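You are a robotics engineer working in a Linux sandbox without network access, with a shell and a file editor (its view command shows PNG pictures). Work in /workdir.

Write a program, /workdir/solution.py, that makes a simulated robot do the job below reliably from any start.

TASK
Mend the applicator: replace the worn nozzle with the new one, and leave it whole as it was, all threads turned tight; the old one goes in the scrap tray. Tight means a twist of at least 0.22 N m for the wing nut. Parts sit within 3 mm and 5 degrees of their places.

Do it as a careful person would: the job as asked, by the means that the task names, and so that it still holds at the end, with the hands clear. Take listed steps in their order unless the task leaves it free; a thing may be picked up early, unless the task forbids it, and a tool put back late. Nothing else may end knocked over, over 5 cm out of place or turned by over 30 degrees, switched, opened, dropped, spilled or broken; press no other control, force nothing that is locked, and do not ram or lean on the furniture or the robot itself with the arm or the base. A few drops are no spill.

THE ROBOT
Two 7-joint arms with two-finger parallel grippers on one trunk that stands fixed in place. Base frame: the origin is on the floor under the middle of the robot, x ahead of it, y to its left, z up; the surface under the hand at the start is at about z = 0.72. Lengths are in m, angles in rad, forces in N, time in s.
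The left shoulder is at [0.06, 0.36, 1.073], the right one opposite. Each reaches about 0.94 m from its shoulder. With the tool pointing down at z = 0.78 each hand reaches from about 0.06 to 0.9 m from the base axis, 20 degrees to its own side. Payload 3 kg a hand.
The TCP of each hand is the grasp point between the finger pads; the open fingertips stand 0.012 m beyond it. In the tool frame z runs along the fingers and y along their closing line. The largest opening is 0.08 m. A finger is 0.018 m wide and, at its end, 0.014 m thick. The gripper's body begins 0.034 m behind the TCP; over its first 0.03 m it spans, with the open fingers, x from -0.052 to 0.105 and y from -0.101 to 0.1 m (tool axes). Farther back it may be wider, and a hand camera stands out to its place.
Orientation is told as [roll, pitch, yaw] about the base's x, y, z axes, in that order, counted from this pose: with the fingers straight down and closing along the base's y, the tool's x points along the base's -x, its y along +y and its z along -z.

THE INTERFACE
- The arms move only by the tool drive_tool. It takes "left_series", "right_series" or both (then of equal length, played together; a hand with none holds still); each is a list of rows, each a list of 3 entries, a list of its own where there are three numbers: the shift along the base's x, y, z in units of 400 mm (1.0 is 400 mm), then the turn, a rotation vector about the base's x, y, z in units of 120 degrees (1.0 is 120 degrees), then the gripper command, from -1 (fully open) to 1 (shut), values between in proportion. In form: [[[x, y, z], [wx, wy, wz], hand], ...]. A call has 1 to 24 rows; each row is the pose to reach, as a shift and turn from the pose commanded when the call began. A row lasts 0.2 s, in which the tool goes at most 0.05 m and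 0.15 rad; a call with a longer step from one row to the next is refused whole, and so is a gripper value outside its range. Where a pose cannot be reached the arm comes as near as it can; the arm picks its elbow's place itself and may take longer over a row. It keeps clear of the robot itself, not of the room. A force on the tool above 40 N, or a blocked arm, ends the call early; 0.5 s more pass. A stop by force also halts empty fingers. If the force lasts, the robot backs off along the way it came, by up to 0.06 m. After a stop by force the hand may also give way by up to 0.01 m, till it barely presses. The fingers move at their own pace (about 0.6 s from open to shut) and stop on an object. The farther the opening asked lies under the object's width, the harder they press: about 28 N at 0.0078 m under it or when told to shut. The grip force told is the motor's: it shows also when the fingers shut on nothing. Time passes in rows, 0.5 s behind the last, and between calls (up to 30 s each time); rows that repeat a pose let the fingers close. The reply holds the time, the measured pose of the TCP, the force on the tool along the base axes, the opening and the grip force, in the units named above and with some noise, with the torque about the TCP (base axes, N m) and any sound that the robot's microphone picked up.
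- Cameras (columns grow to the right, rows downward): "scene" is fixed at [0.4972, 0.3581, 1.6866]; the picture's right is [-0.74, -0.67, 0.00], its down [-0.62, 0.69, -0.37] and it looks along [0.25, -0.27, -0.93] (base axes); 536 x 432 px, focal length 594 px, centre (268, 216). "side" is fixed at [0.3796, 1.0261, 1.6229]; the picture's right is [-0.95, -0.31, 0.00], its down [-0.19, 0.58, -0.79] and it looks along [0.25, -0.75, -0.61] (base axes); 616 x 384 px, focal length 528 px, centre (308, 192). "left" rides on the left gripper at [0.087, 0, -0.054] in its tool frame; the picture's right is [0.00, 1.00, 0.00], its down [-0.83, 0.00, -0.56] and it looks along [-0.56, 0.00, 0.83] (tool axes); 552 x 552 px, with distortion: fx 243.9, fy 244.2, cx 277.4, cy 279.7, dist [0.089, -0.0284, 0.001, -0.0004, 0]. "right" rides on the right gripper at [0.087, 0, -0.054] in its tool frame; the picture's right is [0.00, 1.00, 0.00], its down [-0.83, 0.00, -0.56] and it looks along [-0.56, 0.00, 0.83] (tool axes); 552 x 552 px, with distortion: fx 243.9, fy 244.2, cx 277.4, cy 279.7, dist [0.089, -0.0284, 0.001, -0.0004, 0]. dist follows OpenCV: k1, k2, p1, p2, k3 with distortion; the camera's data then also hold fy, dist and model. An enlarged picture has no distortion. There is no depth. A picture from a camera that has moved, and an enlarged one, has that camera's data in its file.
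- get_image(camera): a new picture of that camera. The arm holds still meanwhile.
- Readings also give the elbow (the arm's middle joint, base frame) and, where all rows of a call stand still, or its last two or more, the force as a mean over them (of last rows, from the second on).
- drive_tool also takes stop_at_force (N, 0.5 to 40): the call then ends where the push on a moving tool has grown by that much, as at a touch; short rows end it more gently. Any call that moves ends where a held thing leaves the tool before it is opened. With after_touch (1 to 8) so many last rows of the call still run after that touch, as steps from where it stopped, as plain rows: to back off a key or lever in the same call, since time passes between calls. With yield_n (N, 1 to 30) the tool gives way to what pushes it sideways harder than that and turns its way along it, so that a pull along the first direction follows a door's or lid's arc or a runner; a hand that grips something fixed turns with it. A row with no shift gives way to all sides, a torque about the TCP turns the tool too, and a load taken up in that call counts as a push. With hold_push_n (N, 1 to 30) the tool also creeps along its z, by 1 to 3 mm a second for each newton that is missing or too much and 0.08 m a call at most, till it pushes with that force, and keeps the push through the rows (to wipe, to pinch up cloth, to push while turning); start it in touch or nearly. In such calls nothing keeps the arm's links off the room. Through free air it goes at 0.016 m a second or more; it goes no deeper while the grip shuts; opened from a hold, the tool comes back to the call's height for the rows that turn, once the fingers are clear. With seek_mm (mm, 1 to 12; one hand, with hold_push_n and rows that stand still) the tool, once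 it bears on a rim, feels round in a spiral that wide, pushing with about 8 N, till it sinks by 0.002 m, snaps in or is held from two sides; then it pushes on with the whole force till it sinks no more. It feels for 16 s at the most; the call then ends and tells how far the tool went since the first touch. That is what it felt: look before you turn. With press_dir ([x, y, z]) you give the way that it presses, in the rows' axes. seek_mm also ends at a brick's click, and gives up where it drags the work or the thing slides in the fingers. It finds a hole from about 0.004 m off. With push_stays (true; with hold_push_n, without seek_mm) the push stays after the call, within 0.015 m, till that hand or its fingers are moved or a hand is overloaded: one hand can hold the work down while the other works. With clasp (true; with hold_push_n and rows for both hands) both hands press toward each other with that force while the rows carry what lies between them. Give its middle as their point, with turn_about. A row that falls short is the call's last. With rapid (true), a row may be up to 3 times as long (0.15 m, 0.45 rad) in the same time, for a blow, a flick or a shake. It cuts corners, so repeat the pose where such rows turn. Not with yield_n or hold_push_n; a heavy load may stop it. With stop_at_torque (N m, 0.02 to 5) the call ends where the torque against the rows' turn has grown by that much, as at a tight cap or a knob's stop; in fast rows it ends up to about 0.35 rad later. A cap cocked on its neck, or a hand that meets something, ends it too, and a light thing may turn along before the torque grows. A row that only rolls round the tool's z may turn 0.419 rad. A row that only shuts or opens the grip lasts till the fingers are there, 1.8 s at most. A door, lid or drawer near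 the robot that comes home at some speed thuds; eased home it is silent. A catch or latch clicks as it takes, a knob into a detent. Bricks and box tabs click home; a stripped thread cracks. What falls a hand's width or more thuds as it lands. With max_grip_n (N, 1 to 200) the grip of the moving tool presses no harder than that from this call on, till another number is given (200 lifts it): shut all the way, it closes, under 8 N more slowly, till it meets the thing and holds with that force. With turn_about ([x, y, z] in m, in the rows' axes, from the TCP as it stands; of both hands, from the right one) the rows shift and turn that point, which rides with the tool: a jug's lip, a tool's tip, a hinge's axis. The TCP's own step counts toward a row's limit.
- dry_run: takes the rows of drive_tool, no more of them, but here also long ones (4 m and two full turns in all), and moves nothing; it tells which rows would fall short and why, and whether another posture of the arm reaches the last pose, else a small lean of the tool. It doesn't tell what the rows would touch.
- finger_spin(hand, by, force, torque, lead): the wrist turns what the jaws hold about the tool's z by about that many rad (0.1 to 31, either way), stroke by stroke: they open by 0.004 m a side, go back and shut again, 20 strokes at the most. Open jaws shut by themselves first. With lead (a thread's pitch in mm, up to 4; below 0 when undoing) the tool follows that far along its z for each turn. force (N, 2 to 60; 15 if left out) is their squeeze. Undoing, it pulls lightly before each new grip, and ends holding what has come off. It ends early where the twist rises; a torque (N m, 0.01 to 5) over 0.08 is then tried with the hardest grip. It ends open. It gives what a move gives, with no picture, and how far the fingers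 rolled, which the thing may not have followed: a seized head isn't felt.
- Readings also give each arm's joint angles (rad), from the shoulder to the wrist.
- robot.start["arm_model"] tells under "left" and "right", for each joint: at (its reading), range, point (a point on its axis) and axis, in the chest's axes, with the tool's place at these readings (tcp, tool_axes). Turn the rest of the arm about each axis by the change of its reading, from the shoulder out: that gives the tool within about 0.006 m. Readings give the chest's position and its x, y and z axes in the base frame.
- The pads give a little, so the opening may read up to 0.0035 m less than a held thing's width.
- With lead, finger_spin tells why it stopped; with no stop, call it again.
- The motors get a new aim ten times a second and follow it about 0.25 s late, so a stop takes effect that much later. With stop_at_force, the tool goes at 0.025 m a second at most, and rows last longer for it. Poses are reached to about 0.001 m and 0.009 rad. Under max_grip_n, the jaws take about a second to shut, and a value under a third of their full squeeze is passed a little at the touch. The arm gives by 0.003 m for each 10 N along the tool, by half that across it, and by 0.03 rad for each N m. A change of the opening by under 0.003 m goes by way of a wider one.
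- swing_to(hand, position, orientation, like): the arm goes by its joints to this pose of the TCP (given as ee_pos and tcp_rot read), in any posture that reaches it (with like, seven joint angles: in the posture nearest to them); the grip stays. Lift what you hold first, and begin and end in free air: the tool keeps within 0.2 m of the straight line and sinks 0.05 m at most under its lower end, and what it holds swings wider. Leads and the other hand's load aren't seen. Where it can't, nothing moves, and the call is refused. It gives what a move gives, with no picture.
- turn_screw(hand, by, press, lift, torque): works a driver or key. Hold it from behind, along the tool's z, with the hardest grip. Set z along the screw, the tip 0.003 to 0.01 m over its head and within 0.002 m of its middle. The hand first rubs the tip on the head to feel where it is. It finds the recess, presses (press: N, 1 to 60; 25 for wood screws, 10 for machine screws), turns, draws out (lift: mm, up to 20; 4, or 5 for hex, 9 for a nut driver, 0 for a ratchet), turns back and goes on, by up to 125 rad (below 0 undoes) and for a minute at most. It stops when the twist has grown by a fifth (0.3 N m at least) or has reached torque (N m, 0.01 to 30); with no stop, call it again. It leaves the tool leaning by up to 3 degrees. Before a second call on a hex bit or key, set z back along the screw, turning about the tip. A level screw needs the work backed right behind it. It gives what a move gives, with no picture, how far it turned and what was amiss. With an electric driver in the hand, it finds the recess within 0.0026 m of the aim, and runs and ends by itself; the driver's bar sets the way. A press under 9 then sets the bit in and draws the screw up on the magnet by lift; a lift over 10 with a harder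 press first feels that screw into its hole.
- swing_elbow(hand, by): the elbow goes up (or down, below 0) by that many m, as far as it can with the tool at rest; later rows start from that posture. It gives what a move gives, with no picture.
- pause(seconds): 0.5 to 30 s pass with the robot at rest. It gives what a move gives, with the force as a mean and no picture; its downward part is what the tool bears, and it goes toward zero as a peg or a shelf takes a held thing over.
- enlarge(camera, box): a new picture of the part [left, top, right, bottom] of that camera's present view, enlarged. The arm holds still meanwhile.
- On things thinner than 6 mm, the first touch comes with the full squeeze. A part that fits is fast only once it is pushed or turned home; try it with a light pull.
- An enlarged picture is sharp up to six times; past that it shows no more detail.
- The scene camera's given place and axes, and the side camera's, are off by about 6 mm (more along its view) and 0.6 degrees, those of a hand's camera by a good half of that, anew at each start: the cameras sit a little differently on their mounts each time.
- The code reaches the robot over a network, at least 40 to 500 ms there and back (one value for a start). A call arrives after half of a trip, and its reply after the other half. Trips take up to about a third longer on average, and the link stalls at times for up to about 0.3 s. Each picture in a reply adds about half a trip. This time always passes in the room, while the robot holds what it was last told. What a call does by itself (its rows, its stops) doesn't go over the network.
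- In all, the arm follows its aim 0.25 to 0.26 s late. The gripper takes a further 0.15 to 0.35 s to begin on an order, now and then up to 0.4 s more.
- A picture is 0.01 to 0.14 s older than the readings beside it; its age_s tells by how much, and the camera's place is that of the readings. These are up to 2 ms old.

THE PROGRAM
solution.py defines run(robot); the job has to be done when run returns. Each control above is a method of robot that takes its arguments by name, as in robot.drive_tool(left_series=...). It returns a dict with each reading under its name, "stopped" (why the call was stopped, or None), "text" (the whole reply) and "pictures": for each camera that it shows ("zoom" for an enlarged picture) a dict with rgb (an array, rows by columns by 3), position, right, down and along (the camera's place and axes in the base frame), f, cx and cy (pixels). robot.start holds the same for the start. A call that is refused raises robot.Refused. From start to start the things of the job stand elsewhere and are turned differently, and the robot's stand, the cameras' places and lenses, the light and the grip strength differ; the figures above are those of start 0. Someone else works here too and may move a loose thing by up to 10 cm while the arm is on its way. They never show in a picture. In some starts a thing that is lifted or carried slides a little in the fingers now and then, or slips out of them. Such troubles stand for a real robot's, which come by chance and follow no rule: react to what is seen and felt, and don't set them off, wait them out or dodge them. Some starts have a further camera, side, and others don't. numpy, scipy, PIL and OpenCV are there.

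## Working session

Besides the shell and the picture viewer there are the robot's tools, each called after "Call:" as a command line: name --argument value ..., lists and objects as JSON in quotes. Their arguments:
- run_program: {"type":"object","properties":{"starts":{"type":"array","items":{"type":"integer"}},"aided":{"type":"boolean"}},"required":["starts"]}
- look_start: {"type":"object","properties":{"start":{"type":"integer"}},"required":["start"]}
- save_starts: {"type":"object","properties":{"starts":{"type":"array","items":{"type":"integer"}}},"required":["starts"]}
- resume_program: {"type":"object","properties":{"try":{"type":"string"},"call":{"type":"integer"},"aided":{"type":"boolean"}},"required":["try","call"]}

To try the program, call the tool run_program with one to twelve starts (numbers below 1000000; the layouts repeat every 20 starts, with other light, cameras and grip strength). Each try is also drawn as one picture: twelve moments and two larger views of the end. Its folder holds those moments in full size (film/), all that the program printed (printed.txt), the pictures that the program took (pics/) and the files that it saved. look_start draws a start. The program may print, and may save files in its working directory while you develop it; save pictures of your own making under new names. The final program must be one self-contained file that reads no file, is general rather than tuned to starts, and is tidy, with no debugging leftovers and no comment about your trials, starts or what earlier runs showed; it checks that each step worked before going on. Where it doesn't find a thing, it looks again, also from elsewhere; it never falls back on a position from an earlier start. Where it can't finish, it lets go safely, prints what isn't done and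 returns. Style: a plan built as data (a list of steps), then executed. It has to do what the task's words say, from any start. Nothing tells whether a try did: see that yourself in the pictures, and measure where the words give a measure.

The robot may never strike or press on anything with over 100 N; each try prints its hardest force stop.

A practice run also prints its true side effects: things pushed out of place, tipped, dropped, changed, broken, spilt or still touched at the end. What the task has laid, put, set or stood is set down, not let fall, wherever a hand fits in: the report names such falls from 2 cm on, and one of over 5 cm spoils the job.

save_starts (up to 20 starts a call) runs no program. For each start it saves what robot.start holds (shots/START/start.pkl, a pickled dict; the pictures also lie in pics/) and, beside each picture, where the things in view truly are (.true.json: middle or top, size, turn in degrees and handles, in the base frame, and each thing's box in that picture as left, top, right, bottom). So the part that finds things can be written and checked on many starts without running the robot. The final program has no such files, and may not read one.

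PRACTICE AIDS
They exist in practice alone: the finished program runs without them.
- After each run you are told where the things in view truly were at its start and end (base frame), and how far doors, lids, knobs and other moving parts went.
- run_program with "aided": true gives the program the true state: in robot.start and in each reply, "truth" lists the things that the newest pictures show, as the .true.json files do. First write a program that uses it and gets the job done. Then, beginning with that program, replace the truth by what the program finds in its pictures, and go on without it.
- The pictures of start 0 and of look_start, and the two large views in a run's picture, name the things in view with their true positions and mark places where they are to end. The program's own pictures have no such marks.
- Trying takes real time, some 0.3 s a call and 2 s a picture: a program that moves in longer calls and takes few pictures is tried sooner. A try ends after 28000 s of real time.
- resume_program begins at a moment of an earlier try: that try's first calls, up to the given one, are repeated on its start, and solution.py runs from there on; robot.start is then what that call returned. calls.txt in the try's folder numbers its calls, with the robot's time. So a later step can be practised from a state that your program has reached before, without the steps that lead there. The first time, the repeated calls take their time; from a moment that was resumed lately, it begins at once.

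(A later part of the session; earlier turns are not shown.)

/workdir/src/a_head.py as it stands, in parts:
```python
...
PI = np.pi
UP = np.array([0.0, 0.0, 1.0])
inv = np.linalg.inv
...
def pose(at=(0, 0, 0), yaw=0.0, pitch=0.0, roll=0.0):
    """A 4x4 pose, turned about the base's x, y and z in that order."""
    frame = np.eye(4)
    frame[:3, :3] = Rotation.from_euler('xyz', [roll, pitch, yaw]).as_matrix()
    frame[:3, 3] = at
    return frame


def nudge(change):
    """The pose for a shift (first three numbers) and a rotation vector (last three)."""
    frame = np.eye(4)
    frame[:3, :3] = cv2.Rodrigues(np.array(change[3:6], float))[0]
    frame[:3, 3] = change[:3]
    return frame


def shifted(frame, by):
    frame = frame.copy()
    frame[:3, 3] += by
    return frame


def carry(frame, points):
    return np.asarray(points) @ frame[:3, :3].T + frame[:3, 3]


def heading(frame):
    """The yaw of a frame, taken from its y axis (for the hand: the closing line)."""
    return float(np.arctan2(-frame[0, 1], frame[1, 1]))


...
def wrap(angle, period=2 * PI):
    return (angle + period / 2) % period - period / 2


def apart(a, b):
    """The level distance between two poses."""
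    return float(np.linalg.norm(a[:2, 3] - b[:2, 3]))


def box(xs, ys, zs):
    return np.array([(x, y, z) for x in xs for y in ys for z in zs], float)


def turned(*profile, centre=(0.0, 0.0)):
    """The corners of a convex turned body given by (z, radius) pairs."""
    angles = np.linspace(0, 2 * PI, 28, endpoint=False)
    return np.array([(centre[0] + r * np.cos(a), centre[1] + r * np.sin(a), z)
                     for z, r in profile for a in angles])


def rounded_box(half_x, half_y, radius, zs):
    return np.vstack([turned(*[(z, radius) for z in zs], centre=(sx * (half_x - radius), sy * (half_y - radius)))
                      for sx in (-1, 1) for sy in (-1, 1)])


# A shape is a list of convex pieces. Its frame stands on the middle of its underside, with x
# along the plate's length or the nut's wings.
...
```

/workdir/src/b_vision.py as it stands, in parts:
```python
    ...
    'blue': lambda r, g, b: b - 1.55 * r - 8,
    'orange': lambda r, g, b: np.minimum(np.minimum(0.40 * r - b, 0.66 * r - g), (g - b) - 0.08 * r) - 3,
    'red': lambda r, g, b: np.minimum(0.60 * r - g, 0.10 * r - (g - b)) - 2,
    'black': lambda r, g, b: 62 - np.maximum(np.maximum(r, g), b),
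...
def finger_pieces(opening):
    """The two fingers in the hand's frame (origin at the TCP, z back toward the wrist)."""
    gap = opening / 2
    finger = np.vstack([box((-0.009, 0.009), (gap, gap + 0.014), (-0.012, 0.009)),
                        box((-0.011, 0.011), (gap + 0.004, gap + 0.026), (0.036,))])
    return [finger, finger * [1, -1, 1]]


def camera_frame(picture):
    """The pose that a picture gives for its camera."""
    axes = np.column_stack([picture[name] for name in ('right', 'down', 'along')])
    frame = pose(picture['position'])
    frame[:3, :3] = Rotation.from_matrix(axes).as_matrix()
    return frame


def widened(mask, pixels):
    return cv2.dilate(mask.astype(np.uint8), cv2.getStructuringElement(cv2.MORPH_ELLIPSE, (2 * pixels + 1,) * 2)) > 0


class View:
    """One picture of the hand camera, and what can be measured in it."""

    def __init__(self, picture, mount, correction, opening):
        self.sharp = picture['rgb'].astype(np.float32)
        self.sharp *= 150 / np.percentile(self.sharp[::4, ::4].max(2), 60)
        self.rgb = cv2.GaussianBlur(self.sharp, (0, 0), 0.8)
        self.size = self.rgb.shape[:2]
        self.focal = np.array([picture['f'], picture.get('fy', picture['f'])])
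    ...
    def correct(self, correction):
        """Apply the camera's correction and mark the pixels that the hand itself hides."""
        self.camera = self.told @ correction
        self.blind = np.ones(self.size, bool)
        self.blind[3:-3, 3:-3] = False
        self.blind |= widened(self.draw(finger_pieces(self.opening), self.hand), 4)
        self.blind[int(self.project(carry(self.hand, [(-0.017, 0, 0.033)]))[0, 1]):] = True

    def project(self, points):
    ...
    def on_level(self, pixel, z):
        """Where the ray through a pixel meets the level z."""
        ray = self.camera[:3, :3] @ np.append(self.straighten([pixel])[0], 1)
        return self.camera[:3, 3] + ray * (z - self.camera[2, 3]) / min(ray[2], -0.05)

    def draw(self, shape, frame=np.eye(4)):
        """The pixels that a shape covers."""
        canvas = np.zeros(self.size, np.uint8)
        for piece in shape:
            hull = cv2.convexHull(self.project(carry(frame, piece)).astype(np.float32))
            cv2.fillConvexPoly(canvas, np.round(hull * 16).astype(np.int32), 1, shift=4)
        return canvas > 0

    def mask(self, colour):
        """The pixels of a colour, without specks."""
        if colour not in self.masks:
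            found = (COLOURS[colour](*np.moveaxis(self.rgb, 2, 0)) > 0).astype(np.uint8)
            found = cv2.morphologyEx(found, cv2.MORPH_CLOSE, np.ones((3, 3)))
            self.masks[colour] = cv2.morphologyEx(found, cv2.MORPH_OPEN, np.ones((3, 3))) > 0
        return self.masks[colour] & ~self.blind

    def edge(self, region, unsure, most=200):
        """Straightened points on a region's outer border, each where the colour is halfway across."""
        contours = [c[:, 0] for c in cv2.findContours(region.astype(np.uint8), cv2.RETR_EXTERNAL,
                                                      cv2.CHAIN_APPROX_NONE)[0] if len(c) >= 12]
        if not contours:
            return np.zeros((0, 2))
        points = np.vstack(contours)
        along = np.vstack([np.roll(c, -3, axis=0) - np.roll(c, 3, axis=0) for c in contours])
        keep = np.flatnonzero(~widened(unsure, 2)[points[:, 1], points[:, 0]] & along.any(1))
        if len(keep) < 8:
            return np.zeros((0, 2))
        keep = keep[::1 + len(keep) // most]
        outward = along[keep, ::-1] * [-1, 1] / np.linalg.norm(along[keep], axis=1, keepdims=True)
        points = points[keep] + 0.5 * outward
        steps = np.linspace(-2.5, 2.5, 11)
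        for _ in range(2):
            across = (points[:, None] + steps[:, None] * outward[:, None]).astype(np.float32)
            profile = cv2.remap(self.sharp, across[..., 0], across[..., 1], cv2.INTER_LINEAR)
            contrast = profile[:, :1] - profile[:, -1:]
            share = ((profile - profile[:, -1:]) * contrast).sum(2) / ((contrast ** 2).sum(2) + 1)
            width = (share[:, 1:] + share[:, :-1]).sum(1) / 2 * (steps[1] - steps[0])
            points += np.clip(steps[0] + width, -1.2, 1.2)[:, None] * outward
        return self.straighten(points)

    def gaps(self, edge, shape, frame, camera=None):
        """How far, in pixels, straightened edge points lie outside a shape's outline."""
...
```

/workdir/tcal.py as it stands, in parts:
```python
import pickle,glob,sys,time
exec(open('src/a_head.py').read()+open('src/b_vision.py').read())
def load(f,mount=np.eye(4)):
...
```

View /workdir/view/m1.png

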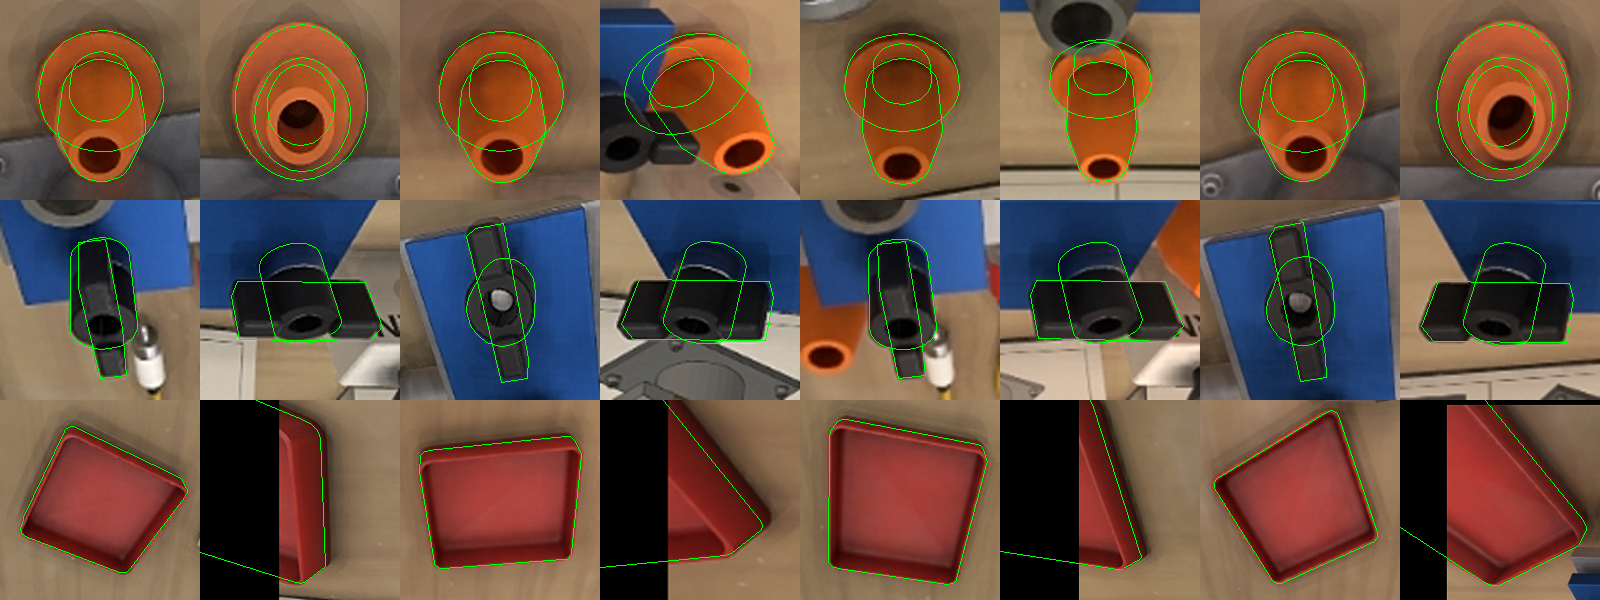

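```bash
cd /workdir && python - <<'EOF'
s=open('src/a_head.py').read()
i=s.index('# A shape is a list of convex pieces')
s=s[:i]+'''# ---------------------------------------------------------------- the parts

# A shape is a list of convex pieces. Its frame stands on the middle of its underside, with x
# along the plate's length or the nut's wings. The applicator's frame is that of the seated plate.
PLATE = [box((-0.072, 0.072), (-0.026, 0.026), (0, 0.012))]
NOZZLE = [turned((0, 0.013), (0.0095, 0.013)),
          turned((0.0095, 0.025), (0.0155, 0.025)),
          turned((0.0155, 0.016), (0.042, 0.016), (0.061, 0.0104))]
NUT = [turned((0, 0.009), (0.0235, 0.009)),
       box((-0.0185, 0.0185), (-0.0037, 0.0037), (0.010, 0.0255))]
TRAY = [rounded_box(0.060, 0.065, 0.008, (0, 0.030))]
TRAY_WALLS = ([box((side * 0.057, side * 0.060), (-0.065, 0.065), (0, 0.030)) for side in (-1, 1)]
              + [box((-0.060, 0.060), (side * 0.062, side * 0.065), (0, 0.030)) for side in (-1, 1)])

BENCH_ABOUT = 0.72      # height of the bench, until it has been measured
PLATE_SEAT = 0.068      # the seated plate's underside above the bench
NOZZLE_SEAT = -0.015    # the following heights count from there
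BODY_TOP = -0.006
NUT_SEAT = 0.012
STUD_TOP = 0.026
STUD_SPAN = 0.056       # from the middle to each stud
TRAY_FLOOR = 0.004      # above the bench
THREAD_LEAD = 0.00125 / (2 * PI)    # a nut's rise for each radian

BODY = [box((-0.072, 0.072), (-0.032, 0.032), (-0.018, BODY_TOP)),
        box((-0.055, 0.055), (-0.045, 0.045), (-PLATE_SEAT, -0.058)),
        turned((-PLATE_SEAT, 0.028), (-0.018, 0.028)),
        box((-0.018, 0.018), (0, 0.068), (-0.056, -0.020))]
STUDS = [turned((BODY_TOP, 0.004), (STUD_TOP, 0.004), centre=(side * STUD_SPAN, 0)) for side in (-1, 1)]


@dataclass(frozen=True)
class Kind:
    """How a kind of part looks, lies and is held."""
    shape: list
    colour: str
    rests: tuple = (0.0,)       # pitches at which it can lie on the bench
    period: float = PI          # the turn about its axis after which it looks the same
    grip_height: float = 0.0    # the TCP above its underside
    width: float = 0.0          # between the pads
    grip_pitches: tuple = (0.0,)

    @property
    def middle(self):
        return np.vstack(self.shape)[:, 2].max() / 2 * UP

    @property
    def spins(self):
        """The turns about its axis that make no difference."""
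        return np.arange(0, 2 * PI - 1e-6, self.period)


@dataclass
class Part:
    name: str
    kind: Kind
    frame: np.ndarray = None


NOZZLE_PITCHES = tuple(np.radians(np.arange(-60, 61, 7.5)))
CLAMP_PLATE = Kind(PLATE, 'blue', grip_height=0.015, width=0.052)
WING_NUT = Kind(NUT, 'black', grip_height=0.019, width=0.017)
NEW_NOZZLE = Kind(NOZZLE, 'orange', (0.0, 1.876), PI / 12, 0.034, 0.0315, NOZZLE_PITCHES)
WORN_NOZZLE = Kind(NOZZLE, 'grey', (0.0, 1.876), PI / 12, 0.034, 0.0315, NOZZLE_PITCHES)
SCRAP_TRAY = Kind(TRAY, 'red')
'''
open('src/a_head.py','w').write(s)
s=open('src/b_vision.py').read()
s=s.replace("""0.66 * r - g), (g - b) - 0.08 * r) - 3,""","""0.66 * r - g) - 3, g - b - 0.13 * r),""")
s=s.replace("""np.minimum(0.60 * r - g, 0.10 * r - (g - b)) - 2,""","""np.minimum(0.60 * r - g - 2, 0.13 * r - g + b + 1),""")
s=s.replace('''    def draw(self, shape, frame=np.eye(4)):
        """The pixels that a shape covers."""
        canvas = np.zeros(self.size, np.uint8)
        for piece in shape:
            hull = cv2.convexHull(self.project(carry(frame, piece)).astype(np.float32))
            cv2.fillConvexPoly(canvas, np.round(hull * 16).astype(np.int32), 1, shift=4)
        return canvas > 0
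''','''    def draw(self, shape, frame, grow=0):
        """The pixels that a shape covers, with a rim of so many more."""
        canvas = np.zeros(self.size, np.uint8)
        for piece in shape:
            hull = cv2.convexHull(np.round(self.project(carry(frame, piece)) * 16).astype(np.int32))
            cv2.fillConvexPoly(canvas, hull, 1, shift=4)
            if grow:
                cv2.polylines(canvas, [hull], True, 1, thickness=2 * grow, shift=4)
        return canvas > 0

    def at(self, mask, points):
        """A mask's values where these points show; false outside the picture."""
        cols, rows = np.round(self.project(points)).astype(int).T
        return mask[np.clip(rows, 0, self.size[0] - 1), np.clip(cols, 0, self.size[1] - 1)] & self.shows(rows, cols)

    def shows(self, rows, cols):
        return (rows >= 0) & (rows < self.size[0]) & (cols >= 0) & (cols < self.size[1])
''')
s=s.replace("widened(self.draw(finger_pieces(self.opening), self.hand), 4)","self.draw(finger_pieces(self.opening), self.hand, grow=4)")
s=s.replace('''    def edge(self, region, unsure, most=200):
        """Straightened points on a region's outer border, each where the colour is halfway across."""
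        contours = [c[:, 0] for c in cv2.findContours(region.astype(np.uint8), cv2.RETR_EXTERNAL,
                                                      cv2.CHAIN_APPROX_NONE)[0] if len(c) >= 12]
''','''    def edge(self, kind, frame, reach, most=240):
        """Straightened points on the border of a part's colour near its outline, finer than a pixel."""
        near = self.draw(kind.shape, frame, grow=reach)
        contours = [c[:, 0] for c in borders(self.mask(kind.colour) & near) if len(c) >= 12]
''')
s=s.replace("~widened(unsure, 2)[","~widened(self.blind | ~near, 2)[")
s=s.replace('''class View:''','''def borders(mask):
    return cv2.findContours(mask.astype(np.uint8), cv2.RETR_EXTERNAL, cv2.CHAIN_APPROX_NONE)[0]


def filled(mask):
    return cv2.drawContours(np.zeros(mask.shape, np.uint8), borders(mask), -1, 1, cv2.FILLED) > 0


class View:''')
s+='''

# ---------------------------------------------------------------- finding parts

# Which of the shifts (0 to 2) and turns (3 to 5) a fit may change.
LEVEL, FREE, ALONG_PADS, IN_PADS = (0, 1, 5), (0, 1, 2, 3, 4, 5), (0,), (0, 2, 4)
TYPICAL_CHANGE = np.array([0.001] * 3 + [0.03] * 3)


def fit(kind, frame, views, axes=LEVEL, yaw=0.0):
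    """Move a pose along the given axes (level ones, turned by yaw) until its outline fits the views."""
    axes = list(axes)
    for reach, tolerance in ((16, 4.0), (7, 0.8)):
        edges = [view.edge(kind, frame, reach) for view in views]
        about = pose(carry(frame, kind.middle), yaw)
        local = inv(about) @ frame

        def moved(steps):
            change = np.zeros(6)
            change[axes] = steps * TYPICAL_CHANGE[axes]
            return about @ nudge(change) @ local

        def misfit(steps):
            return np.concatenate([view.gaps(edge, kind.shape, moved(steps)) for view, edge in zip(views, edges)]
                                  + [0.3 * steps])

        frame = moved(least_squares(misfit, np.zeros(len(axes)), loss='cauchy', f_scale=tolerance, max_nfev=15).x)
    return frame


def agreement(kind, frame, views, hidden):
    """The overlap (0 to 1) of a pose's outline with the part's colour, where nothing else hides it."""
    both = either = whole = 0
    for view, covered in zip(views, hidden):
        drawn = view.draw(kind.shape, frame) & ~view.blind
        near = view.draw(kind.shape, frame, grow=3 + int(0.2 * np.sqrt(drawn.sum())))
        seen = filled(view.mask(kind.colour) & near) & ~view.blind
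        both += np.count_nonzero(drawn & seen)
        either += np.count_nonzero(drawn & ~covered | seen)
        whole += np.count_nonzero(drawn)
    return both / max(either, 0.4 * whole, 100)


def resting(kind, pitch, yaw, xy, level):
    """The pose of a part that lies on a level with its middle above xy."""
    frame = pose(yaw=yaw, pitch=pitch)
    lowest = carry(frame, np.vstack(kind.shape))[:, 2].min()
    frame[:3, 3] = np.append(xy - carry(frame, kind.middle)[:2], level - lowest)
    return frame


def guesses(kind, views, levels):
    """For each patch of the part's colour and about its size, the pose that covers it best."""
    for view in views:
        _, labels, stats, centres = cv2.connectedComponentsWithStats(filled(view.mask(kind.colour)).astype(np.uint8))
        for label in 1 + np.flatnonzero(stats[1:, cv2.CC_STAT_AREA] > 80):
            patch = labels == label
            for level in levels:
                for pitch in kind.rests:
                    height = carry(resting(kind, pitch, 0.0, np.zeros(2), level), kind.middle)[2]
                    xy = view.on_level(centres[label], height)[:2]
                    area = view.draw(kind.shape, resting(kind, pitch, 0.0, xy, level)).sum()
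                    if not Bench.covers(xy) or not 0.3 * area < stats[label, cv2.CC_STAT_AREA] < 2.5 * area:
                        continue
                    frames = [resting(kind, pitch, yaw, xy, level)
                              for yaw in np.arange(0, 2 * PI if pitch else kind.period, PI / 8)]
                    drawn = [view.draw(kind.shape, frame) for frame in frames]
                    yield frames[int(np.argmax([(d & patch).sum() / (d | patch).sum() for d in drawn]))]


def locate(kind, views, hidden, levels, taken=()):
    """The pose that agrees best with all views, away from the taken places, and how well it agrees."""
    frames = [frame for frame in guesses(kind, views, levels) if all(apart(frame, other) > 0.015 for other in taken)]
    frames.sort(key=lambda frame: -agreement(kind, frame, views, hidden))
    frames = [fit(kind, frame, views) for frame in frames[:6]]
    scores = [agreement(kind, frame, views, hidden) for frame in frames]
    return (frames[int(np.argmax(scores))], max(scores)) if frames else (None, 0.0)


def calibrate(views, plate):
    """The plate's pose at its known height, and the camera's correction, from views all round it."""
    edges = [view.edge(CLAMP_PLATE, plate, 14, most=400) for view in views]
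    scale = np.array([0.001, 0.001, 0.01] + [0.001] * 3 + [0.004] * 3)

    def poses(steps):
        x, y, yaw, *correction = steps * scale
        return plate @ pose((x, y, 0), yaw), nudge(correction)

    def misfit(steps):
        frame, correction = poses(steps)
        return np.concatenate([view.gaps(edge, PLATE, frame, view.told @ correction)
                               for view, edge in zip(views, edges)] + [0.3 * steps[3:]])

    steps = np.zeros(9)
    for tolerance in (4.0, 1.0, 0.4):
        steps = least_squares(misfit, steps, loss='cauchy', f_scale=tolerance, max_nfev=30).x
    return poses(steps)
'''
open('src/b_vision.py','w').write(s)
EOF
cat > src/c_bench.py <<'EOF'


# ---------------------------------------------------------------- the height map

def surface_points(xs, ys, zs, spacing=0.008):
    """Points spread over the faces of a box."""
    lines = [np.linspace(low, high, 2 + int((high - low) / spacing)) for low, high in (xs, ys, zs)]
    points = box(*lines)
    return points[((points == points.min(0)) | (points == points.max(0)))[:, :2].any(1) | (points[:, 2] == zs[0])]


HAND_BODY = np.vstack([surface_points((-0.032, 0.032), (-0.102, 0.102), (0.034, 0.036)),
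                       surface_points((-0.108, 0.053), (-0.025, 0.025), (0.036, 0.038)),
                       surface_points((-0.125, 0.065), (-0.030, 0.030), (0.075, 0.077), 0.02),
                       turned((0.10, 0.06), (0.15, 0.06), (0.20, 0.07))])


def hand_points(opening):
    """Points on the hand's underside, in its own frame."""
    gap = opening / 2
    finger = np.vstack([surface_points((-0.009, 0.009), (gap, gap + 0.014), (-0.012, -0.011)),
                        surface_points((-0.010, 0.010), (gap, gap + 0.020), (0.009, 0.010)),
                        surface_points((-0.011, 0.011), (gap, gap + 0.026), (0.022, 0.023))])
    return np.vstack([HAND_BODY, finger, finger * [1, -1, 1]])


def underside_points(shape):
    """Points on the underside of each piece of a shape."""
    points = []
    for piece in shape:
        low = piece[piece[:, 2] == piece[:, 2].min()]
        spread = surface_points(*zip(low.min(0), low.max(0))) if len(low) == 4 else low[::2]
        points += [spread, piece[::2]]
    return np.vstack(points)


class Bench:
    """Where the bench is bare, and how tall the things on it are at most."""
    CELL = 0.005
    CORNER = np.array([0.35, -0.50])
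    CELLS = (150, 260)

    def __init__(self, views, level, solids):
        self.level = level
        spots = self.CORNER + self.CELL * np.indices(self.CELLS).reshape(2, -1).T
        wood = self.wood_masks(views, level)
        tall = np.zeros(len(spots))
        standing = np.arange(len(spots))
        for height in np.arange(0.002, 0.2, 0.008):
            points = np.column_stack([spots[standing], np.full(len(standing), level + height)])
            standing = standing[~np.any([view.at(mask, points) for view, mask in zip(views, wood)], axis=0)]
            tall[standing] = height + 0.008
        tall = tall.reshape(self.CELLS)
        pieces, _ = ndimage.label(ndimage.binary_opening(tall == 0, iterations=2))
        bare = pieces == 1 + np.argmax(np.bincount(pieces.ravel())[1:])
        known = widened(self.painted(np.zeros(self.CELLS), solids) > 0, 3)
        tall[known] = 0
        tall = np.minimum(tall, 0.04 + 2 * self.CELL * ndimage.distance_transform_edt(tall > 0))
        tall[~np.maximum.accumulate(bare, axis=0)] = 0.02
        self.ground = level + tall
        self.bare = tall == 0

    @staticmethod
    def wood_masks(views, level):
        """In each view, the pixels that have the tint of the bench top."""
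        tints = [np.log((view.rgb[..., ::2] + 4) / (view.rgb[..., 1:2] + 4)) for view in views]
        samples = np.vstack([tint[~view.blind][::20] for view, tint in zip(views, tints)])
        wood = np.median(samples[(samples[:, 0] - samples[:, 1] > 0.3) & (samples[:, 0] < 0.45)], axis=0)
        masks = []
        for view, tint in zip(views, tints):
            red, blue = np.moveaxis(tint - wood, 2, 0)
            other = (np.abs(red + 0.3 * blue) > 0.08) | (blue > 0.10) | (blue < -0.22) | (view.rgb[..., 0] < 70)
            masks.append(~widened(cv2.medianBlur(other.astype(np.uint8), 3) | view.blind, 1))
        return masks

    @classmethod
    def covers(cls, xy):
        return bool(np.all((xy > cls.CORNER) & (xy < cls.CORNER + cls.CELL * np.array(cls.CELLS))))

    def painted(self, heights, solids):
        """A height map with these (shape, frame) pairs standing on it."""
        for shape, frame in solids:
            for piece in shape:
                points = carry(frame, piece)
                cells = np.round((points[:, 1::-1] - self.CORNER[::-1]) / self.CELL * 16).astype(np.int32)
                cover = cv2.fillConvexPoly(np.zeros(self.CELLS, np.uint8), cv2.convexHull(cells), 1, shift=4)
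                heights = np.where(cover, np.maximum(heights, points[:, 2].max()), heights)
        return heights

    def padded(self, solids, pad):
        """The heights with the solids, each thing made wider by pad."""
        size = 2 * round(pad / self.CELL) + 1
        return cv2.dilate(self.painted(self.ground, solids), cv2.getStructuringElement(cv2.MORPH_ELLIPSE, (size, size)))

    def lookup(self, grid, points):
        cells = np.clip(np.round((points[..., :2] - self.CORNER) / self.CELL).astype(int), 0, np.array(self.CELLS) - 1)
        return grid[cells[..., 0], cells[..., 1]]

    def room(self, heights, frames, points):
        """For each frame, the least height of its points above the map."""
        placed = points @ frames[:, :3, :3].transpose(0, 2, 1) + frames[:, None, :3, 3]
        return (placed[..., 2] - self.lookup(heights, placed)).min(1)
EOF
cat > tv.py <<'EOF'
import pickle,glob,sys,time,re
exec(''.join(open(f).read() for f in sorted(glob.glob('src/[a-y]_*.py'))))
def told_mount(s):
    d=pickle.load(open(f'shots/{s}/start.pkl','rb')); r=d['left_tcp_rot']
    return inv(pose(d['left_ee_pos'],r[2],r[1],r[0]))@camera_frame(d['pictures']['left'])
def load(f,corr=np.eye(4)):
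    p,l,t=pickle.load(open(f,'rb')); s=int(re.search(r'start(\d+)',f).group(1))
    return View(p,told_mount(s),corr,l['left_grip_width']),t
def overlay(v,cols=('blue','orange','red','black','grey')):
    im=np.clip(v.sharp,0,255)*0.55
    C={'blue':(0,120,255),'orange':(255,255,0),'red':(255,0,255),'black':(0,255,0),'grey':(0,255,255)}
    for c in cols: m=v.mask(c); im[m]=im[m]*0.6+0.6*np.array(C[c])
    im[v.blind]=im[v.blind]*1.2+[40,0,0]
    return np.clip(im,0,255).astype(np.uint8)[:,:,::-1]
def mosaic(ims,cols,out):
    ims=list(ims)
    while len(ims)%cols: ims.append(np.zeros_like(ims[0]))
    cv2.imwrite(out,np.vstack([np.hstack(ims[i:i+cols]) for i in range(0,len(ims),cols)]))
def mapim(h,level=0.72,k=2):
    g=np.clip((h-level)/0.15,0,1); im=cv2.applyColorMap((g*255).astype(np.uint8),cv2.COLORMAP_TURBO); im[g==0]=(90,120,150)
    return cv2.resize(im,None,fx=k,fy=k,interpolation=cv2.INTER_NEAREST)
EOF
cat > tmap.py <<'EOF'
from tv import *
ims=[];ws=[]
for R in sorted(glob.glob('runs/008*')):
    t0=time.time()
    L=[load(f'{R}/s{i}.pkl') for i in range(10)]; vs=[v for v,t in L]
    T={x['name']:x for v,t in L for x in t}
    no=[np.zeros(v.size,bool) for v in vs]
    P,sc=locate(CLAMP_PLATE,vs[:2],no,[0.788]); t1=time.time()
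    P=pose(P[:3,3],wrap(heading(P)+PI/2,PI)-PI/2)
    P2,M=calibrate([vs[i] for i in (0,1,3,4,5,8,9)],P)
    for v in vs: v.correct(M)
    solids=[(BODY+STUDS+PLATE,P2),(NOZZLE,shifted(P2,UP*NOZZLE_SEAT))]+[(NUT,P2@pose((s*STUD_SPAN,0,NUT_SEAT))) for s in (-1,1)]
    hid=[np.any([v.draw(s,f,2) for s,f in solids],axis=0) for v in vs]
    t2=time.time()
    N,sn=locate(NEW_NOZZLE,vs,hid,[0.72]); t3=time.time(); Tr,st=locate(SCRAP_TRAY,vs,hid,[0.72]); t4=time.time()
    solids+=[(NOZZLE,N),(TRAY,Tr)]
    B=Bench([vs[i] for i in (0,1,2,3,4,5,8,9)],0.72,solids); t5=time.time()
    print(R,'plate',np.round((P[:2,3]-T['clamp plate']['centre'][:2])*1e3,1),round(sc,2),np.round((P2[:2,3]-T['clamp plate']['centre'][:2])*1e3,1),'noz',np.round((N[:3,3]-T['new nozzle']['centre'])*1e3,1),round(sn,2),'tray',np.round((Tr[:2,3]-T['scrap']['top'][:2])*1e3,1),round(np.degrees(wrap(heading(Tr)-np.radians(T['scrap']['yaw']),PI))),round(st,2),np.round(np.diff([t0,t1,t2,t3,t4,t5]),1))
    ims.append(mapim(B.painted(B.ground,solids)))
    w=Bench.wood_masks(vs,0.72)[3]; im=np.clip(vs[3].sharp,0,255); im[w]=im[w]*0.5+[0,100,0]; ws.append(im.astype(np.uint8)[:,:,::-1])
mosaic(ims,3,'view/m1.png'); mosaic(ws,3,'view/m2.png')
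EOF
python tmap.py
```

```text
runs/008_start1 plate [-4.1  0. ] 0.62 [-0.2 -1. ] noz [ -0.5  -0.9 -30. ] 0.94 tray [ 0.4 -5.4] 0 0.94 [0.4 0.4 4.8 1.5 0.7]
runs/008_start10 plate [-4.5  2.8] 0.59 [ 0.3 -0.4] noz [  0.2   0.7 -30. ] 0.97 tray [ 0.6 -4. ] 0 0.93 [0.3 0.4 3.7 1.4 0.6]
runs/008_start13 plate [-0.3 -2.1] 0.64 [-0.2 -0.4] noz [  0.5  -0.1 -30. ] 0.97 tray [-1.1 -2.5] 0 0.94 [0.3 0.4 4.  1.7 0.6]
runs/008_start15 plate [-3.8  6. ] 0.6 [-0.4  0.9] noz [ -1.    1.1 -30. ] 0.94 tray [-1.2 -0.6] 0 0.97 [0.3 0.4 5.2 1.7 0.7]
runs/008_start16 plate [-4.8  3.4] 0.62 [0.  0.4] noz [ -0.4   0.3 -30. ] 0.93 tray [-1.4 -2.2] -1 0.92 [0.3 0.5 3.9 1.3 0.8]
runs/008_start8 plate [-0.6  3.4] 0.6 [0.6 0.1] noz [  0.3  -0.4 -30. ] 0.97 tray [ 1.4 -4.2] 0 0.89 [0.2 0.4 5.  1.5 0.7]
```

View /workdir/view/m1.png

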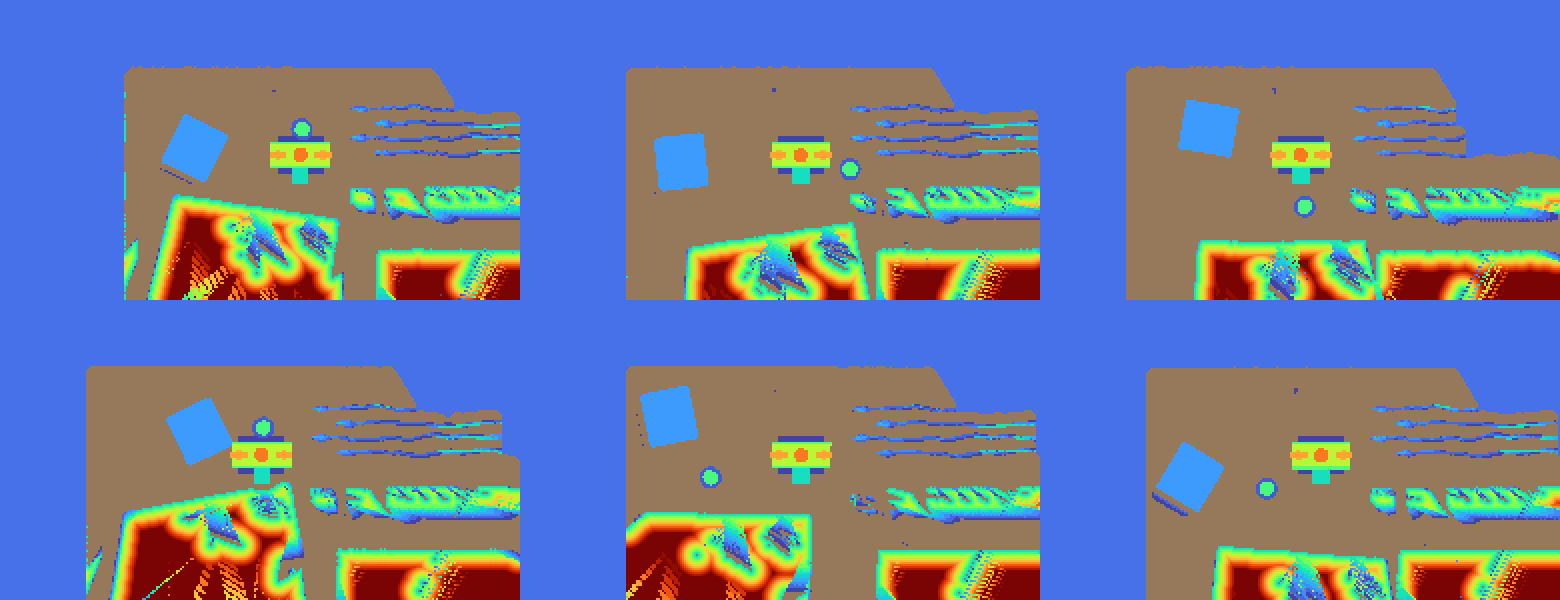

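View /workdir/view/m2.png

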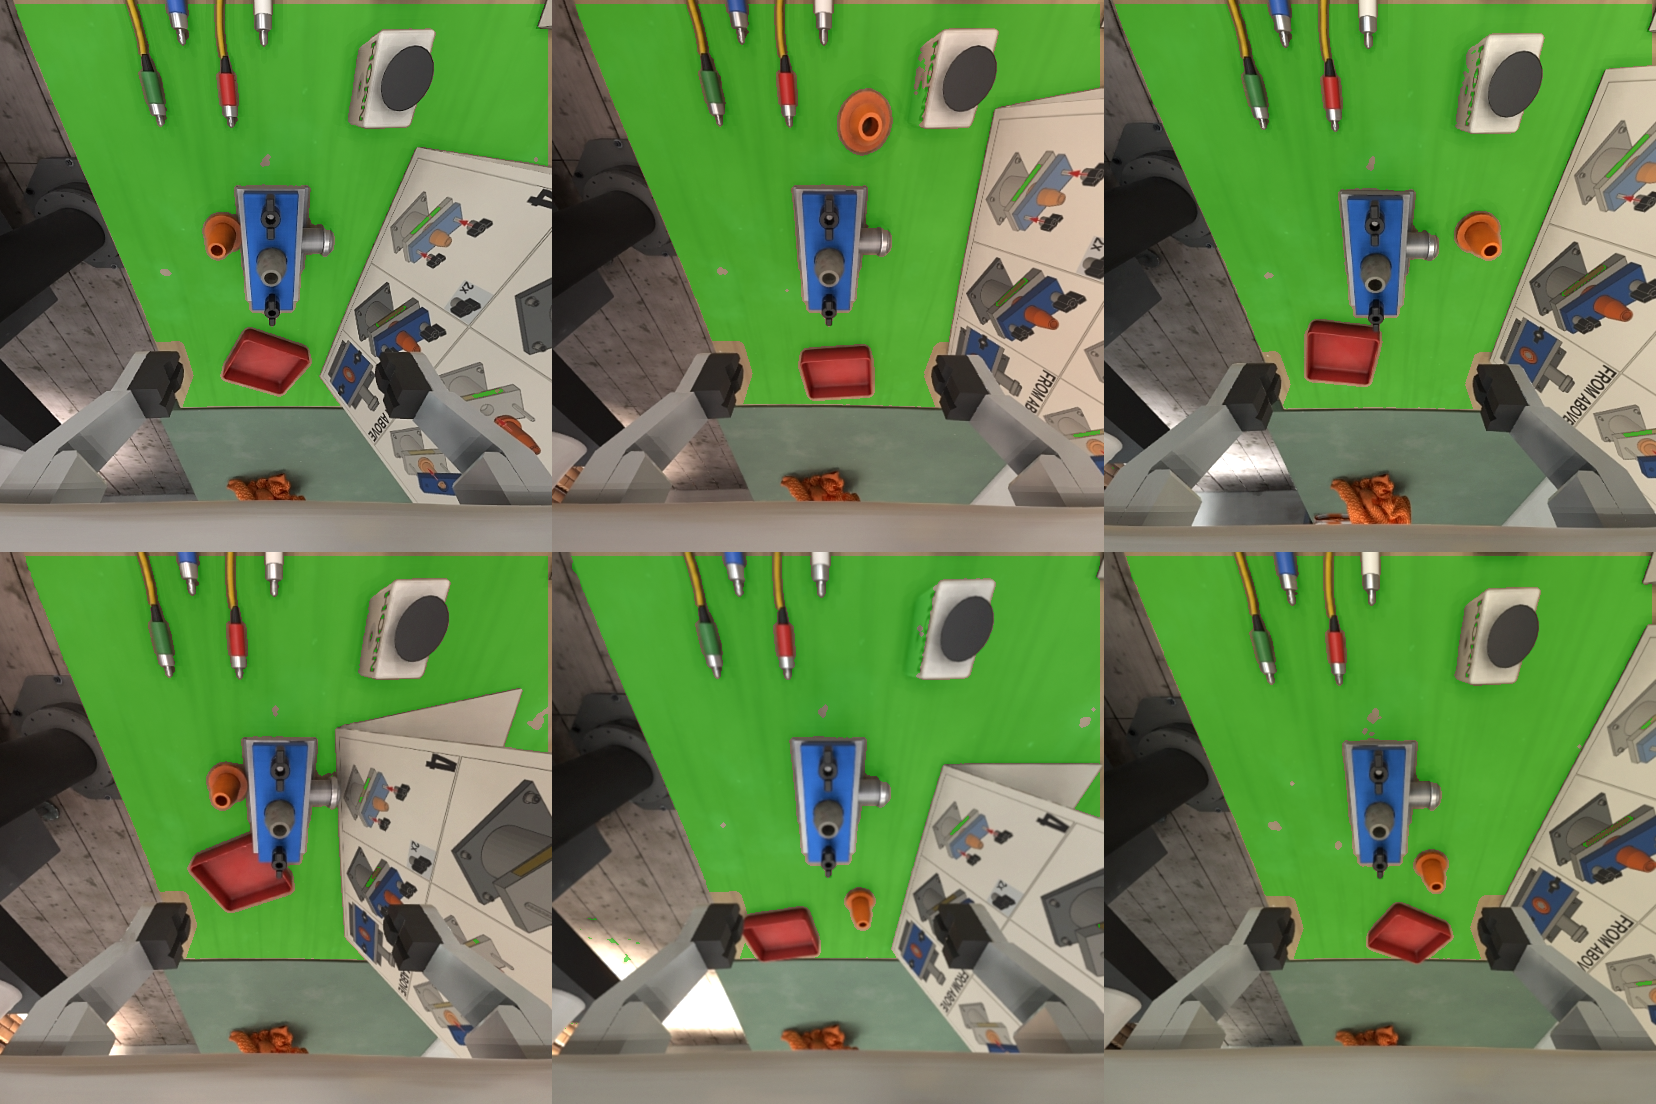

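```bash
cd /workdir && python - <<'EOF'
s=open('src/c_bench.py').read()
a=s.index("        wood = self.wood_masks(views, level)"); b=s.index("        tall = tall.reshape(self.CELLS)")
s=s[:a]+'''        wood = self.wood_masks(views)
        tall = np.zeros(len(spots))
        for height in np.arange(0.002, 0.2, 0.008):
            # Space is empty where the bench top shows through it.
            asked = np.flatnonzero((tall > height - 0.004) | (height < self.WALL))
            points = np.column_stack([spots[asked], np.full(len(asked), level + height)])
            empty = np.any([view.at(mask, points) for view, mask in zip(views, wood)], axis=0)
            tall[asked[~empty]] = height + 0.008
'''+s[b:]
s=s.replace("    CELLS = (150, 260)\n","    CELLS = (150, 260)\n    WALL, SLOPE = 0.04, 2.0     # above a wall of this height, unknown things rise at this slope at most\n")
s=s.replace("0.04 + 2 * self.CELL *","self.WALL + self.SLOPE * self.CELL *")
s=s.replace("def wood_masks(views, level):","def wood_masks(views):")
s=s.replace("""            masks.append(~widened(cv2.medianBlur(other.astype(np.uint8), 3) | view.blind, 1))
""","""            other = cv2.medianBlur(other.astype(np.uint8), 3) | view.blind
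            masks.append(widened(~widened(other, 5), 4))
""")
open('src/c_bench.py','w').write(s)
EOF
sed -i 's/Bench.wood_masks(vs,0.72)/Bench.wood_masks(vs)/' tmap.py && python tmap.py >/dev/null
```

```text
(no output)
```

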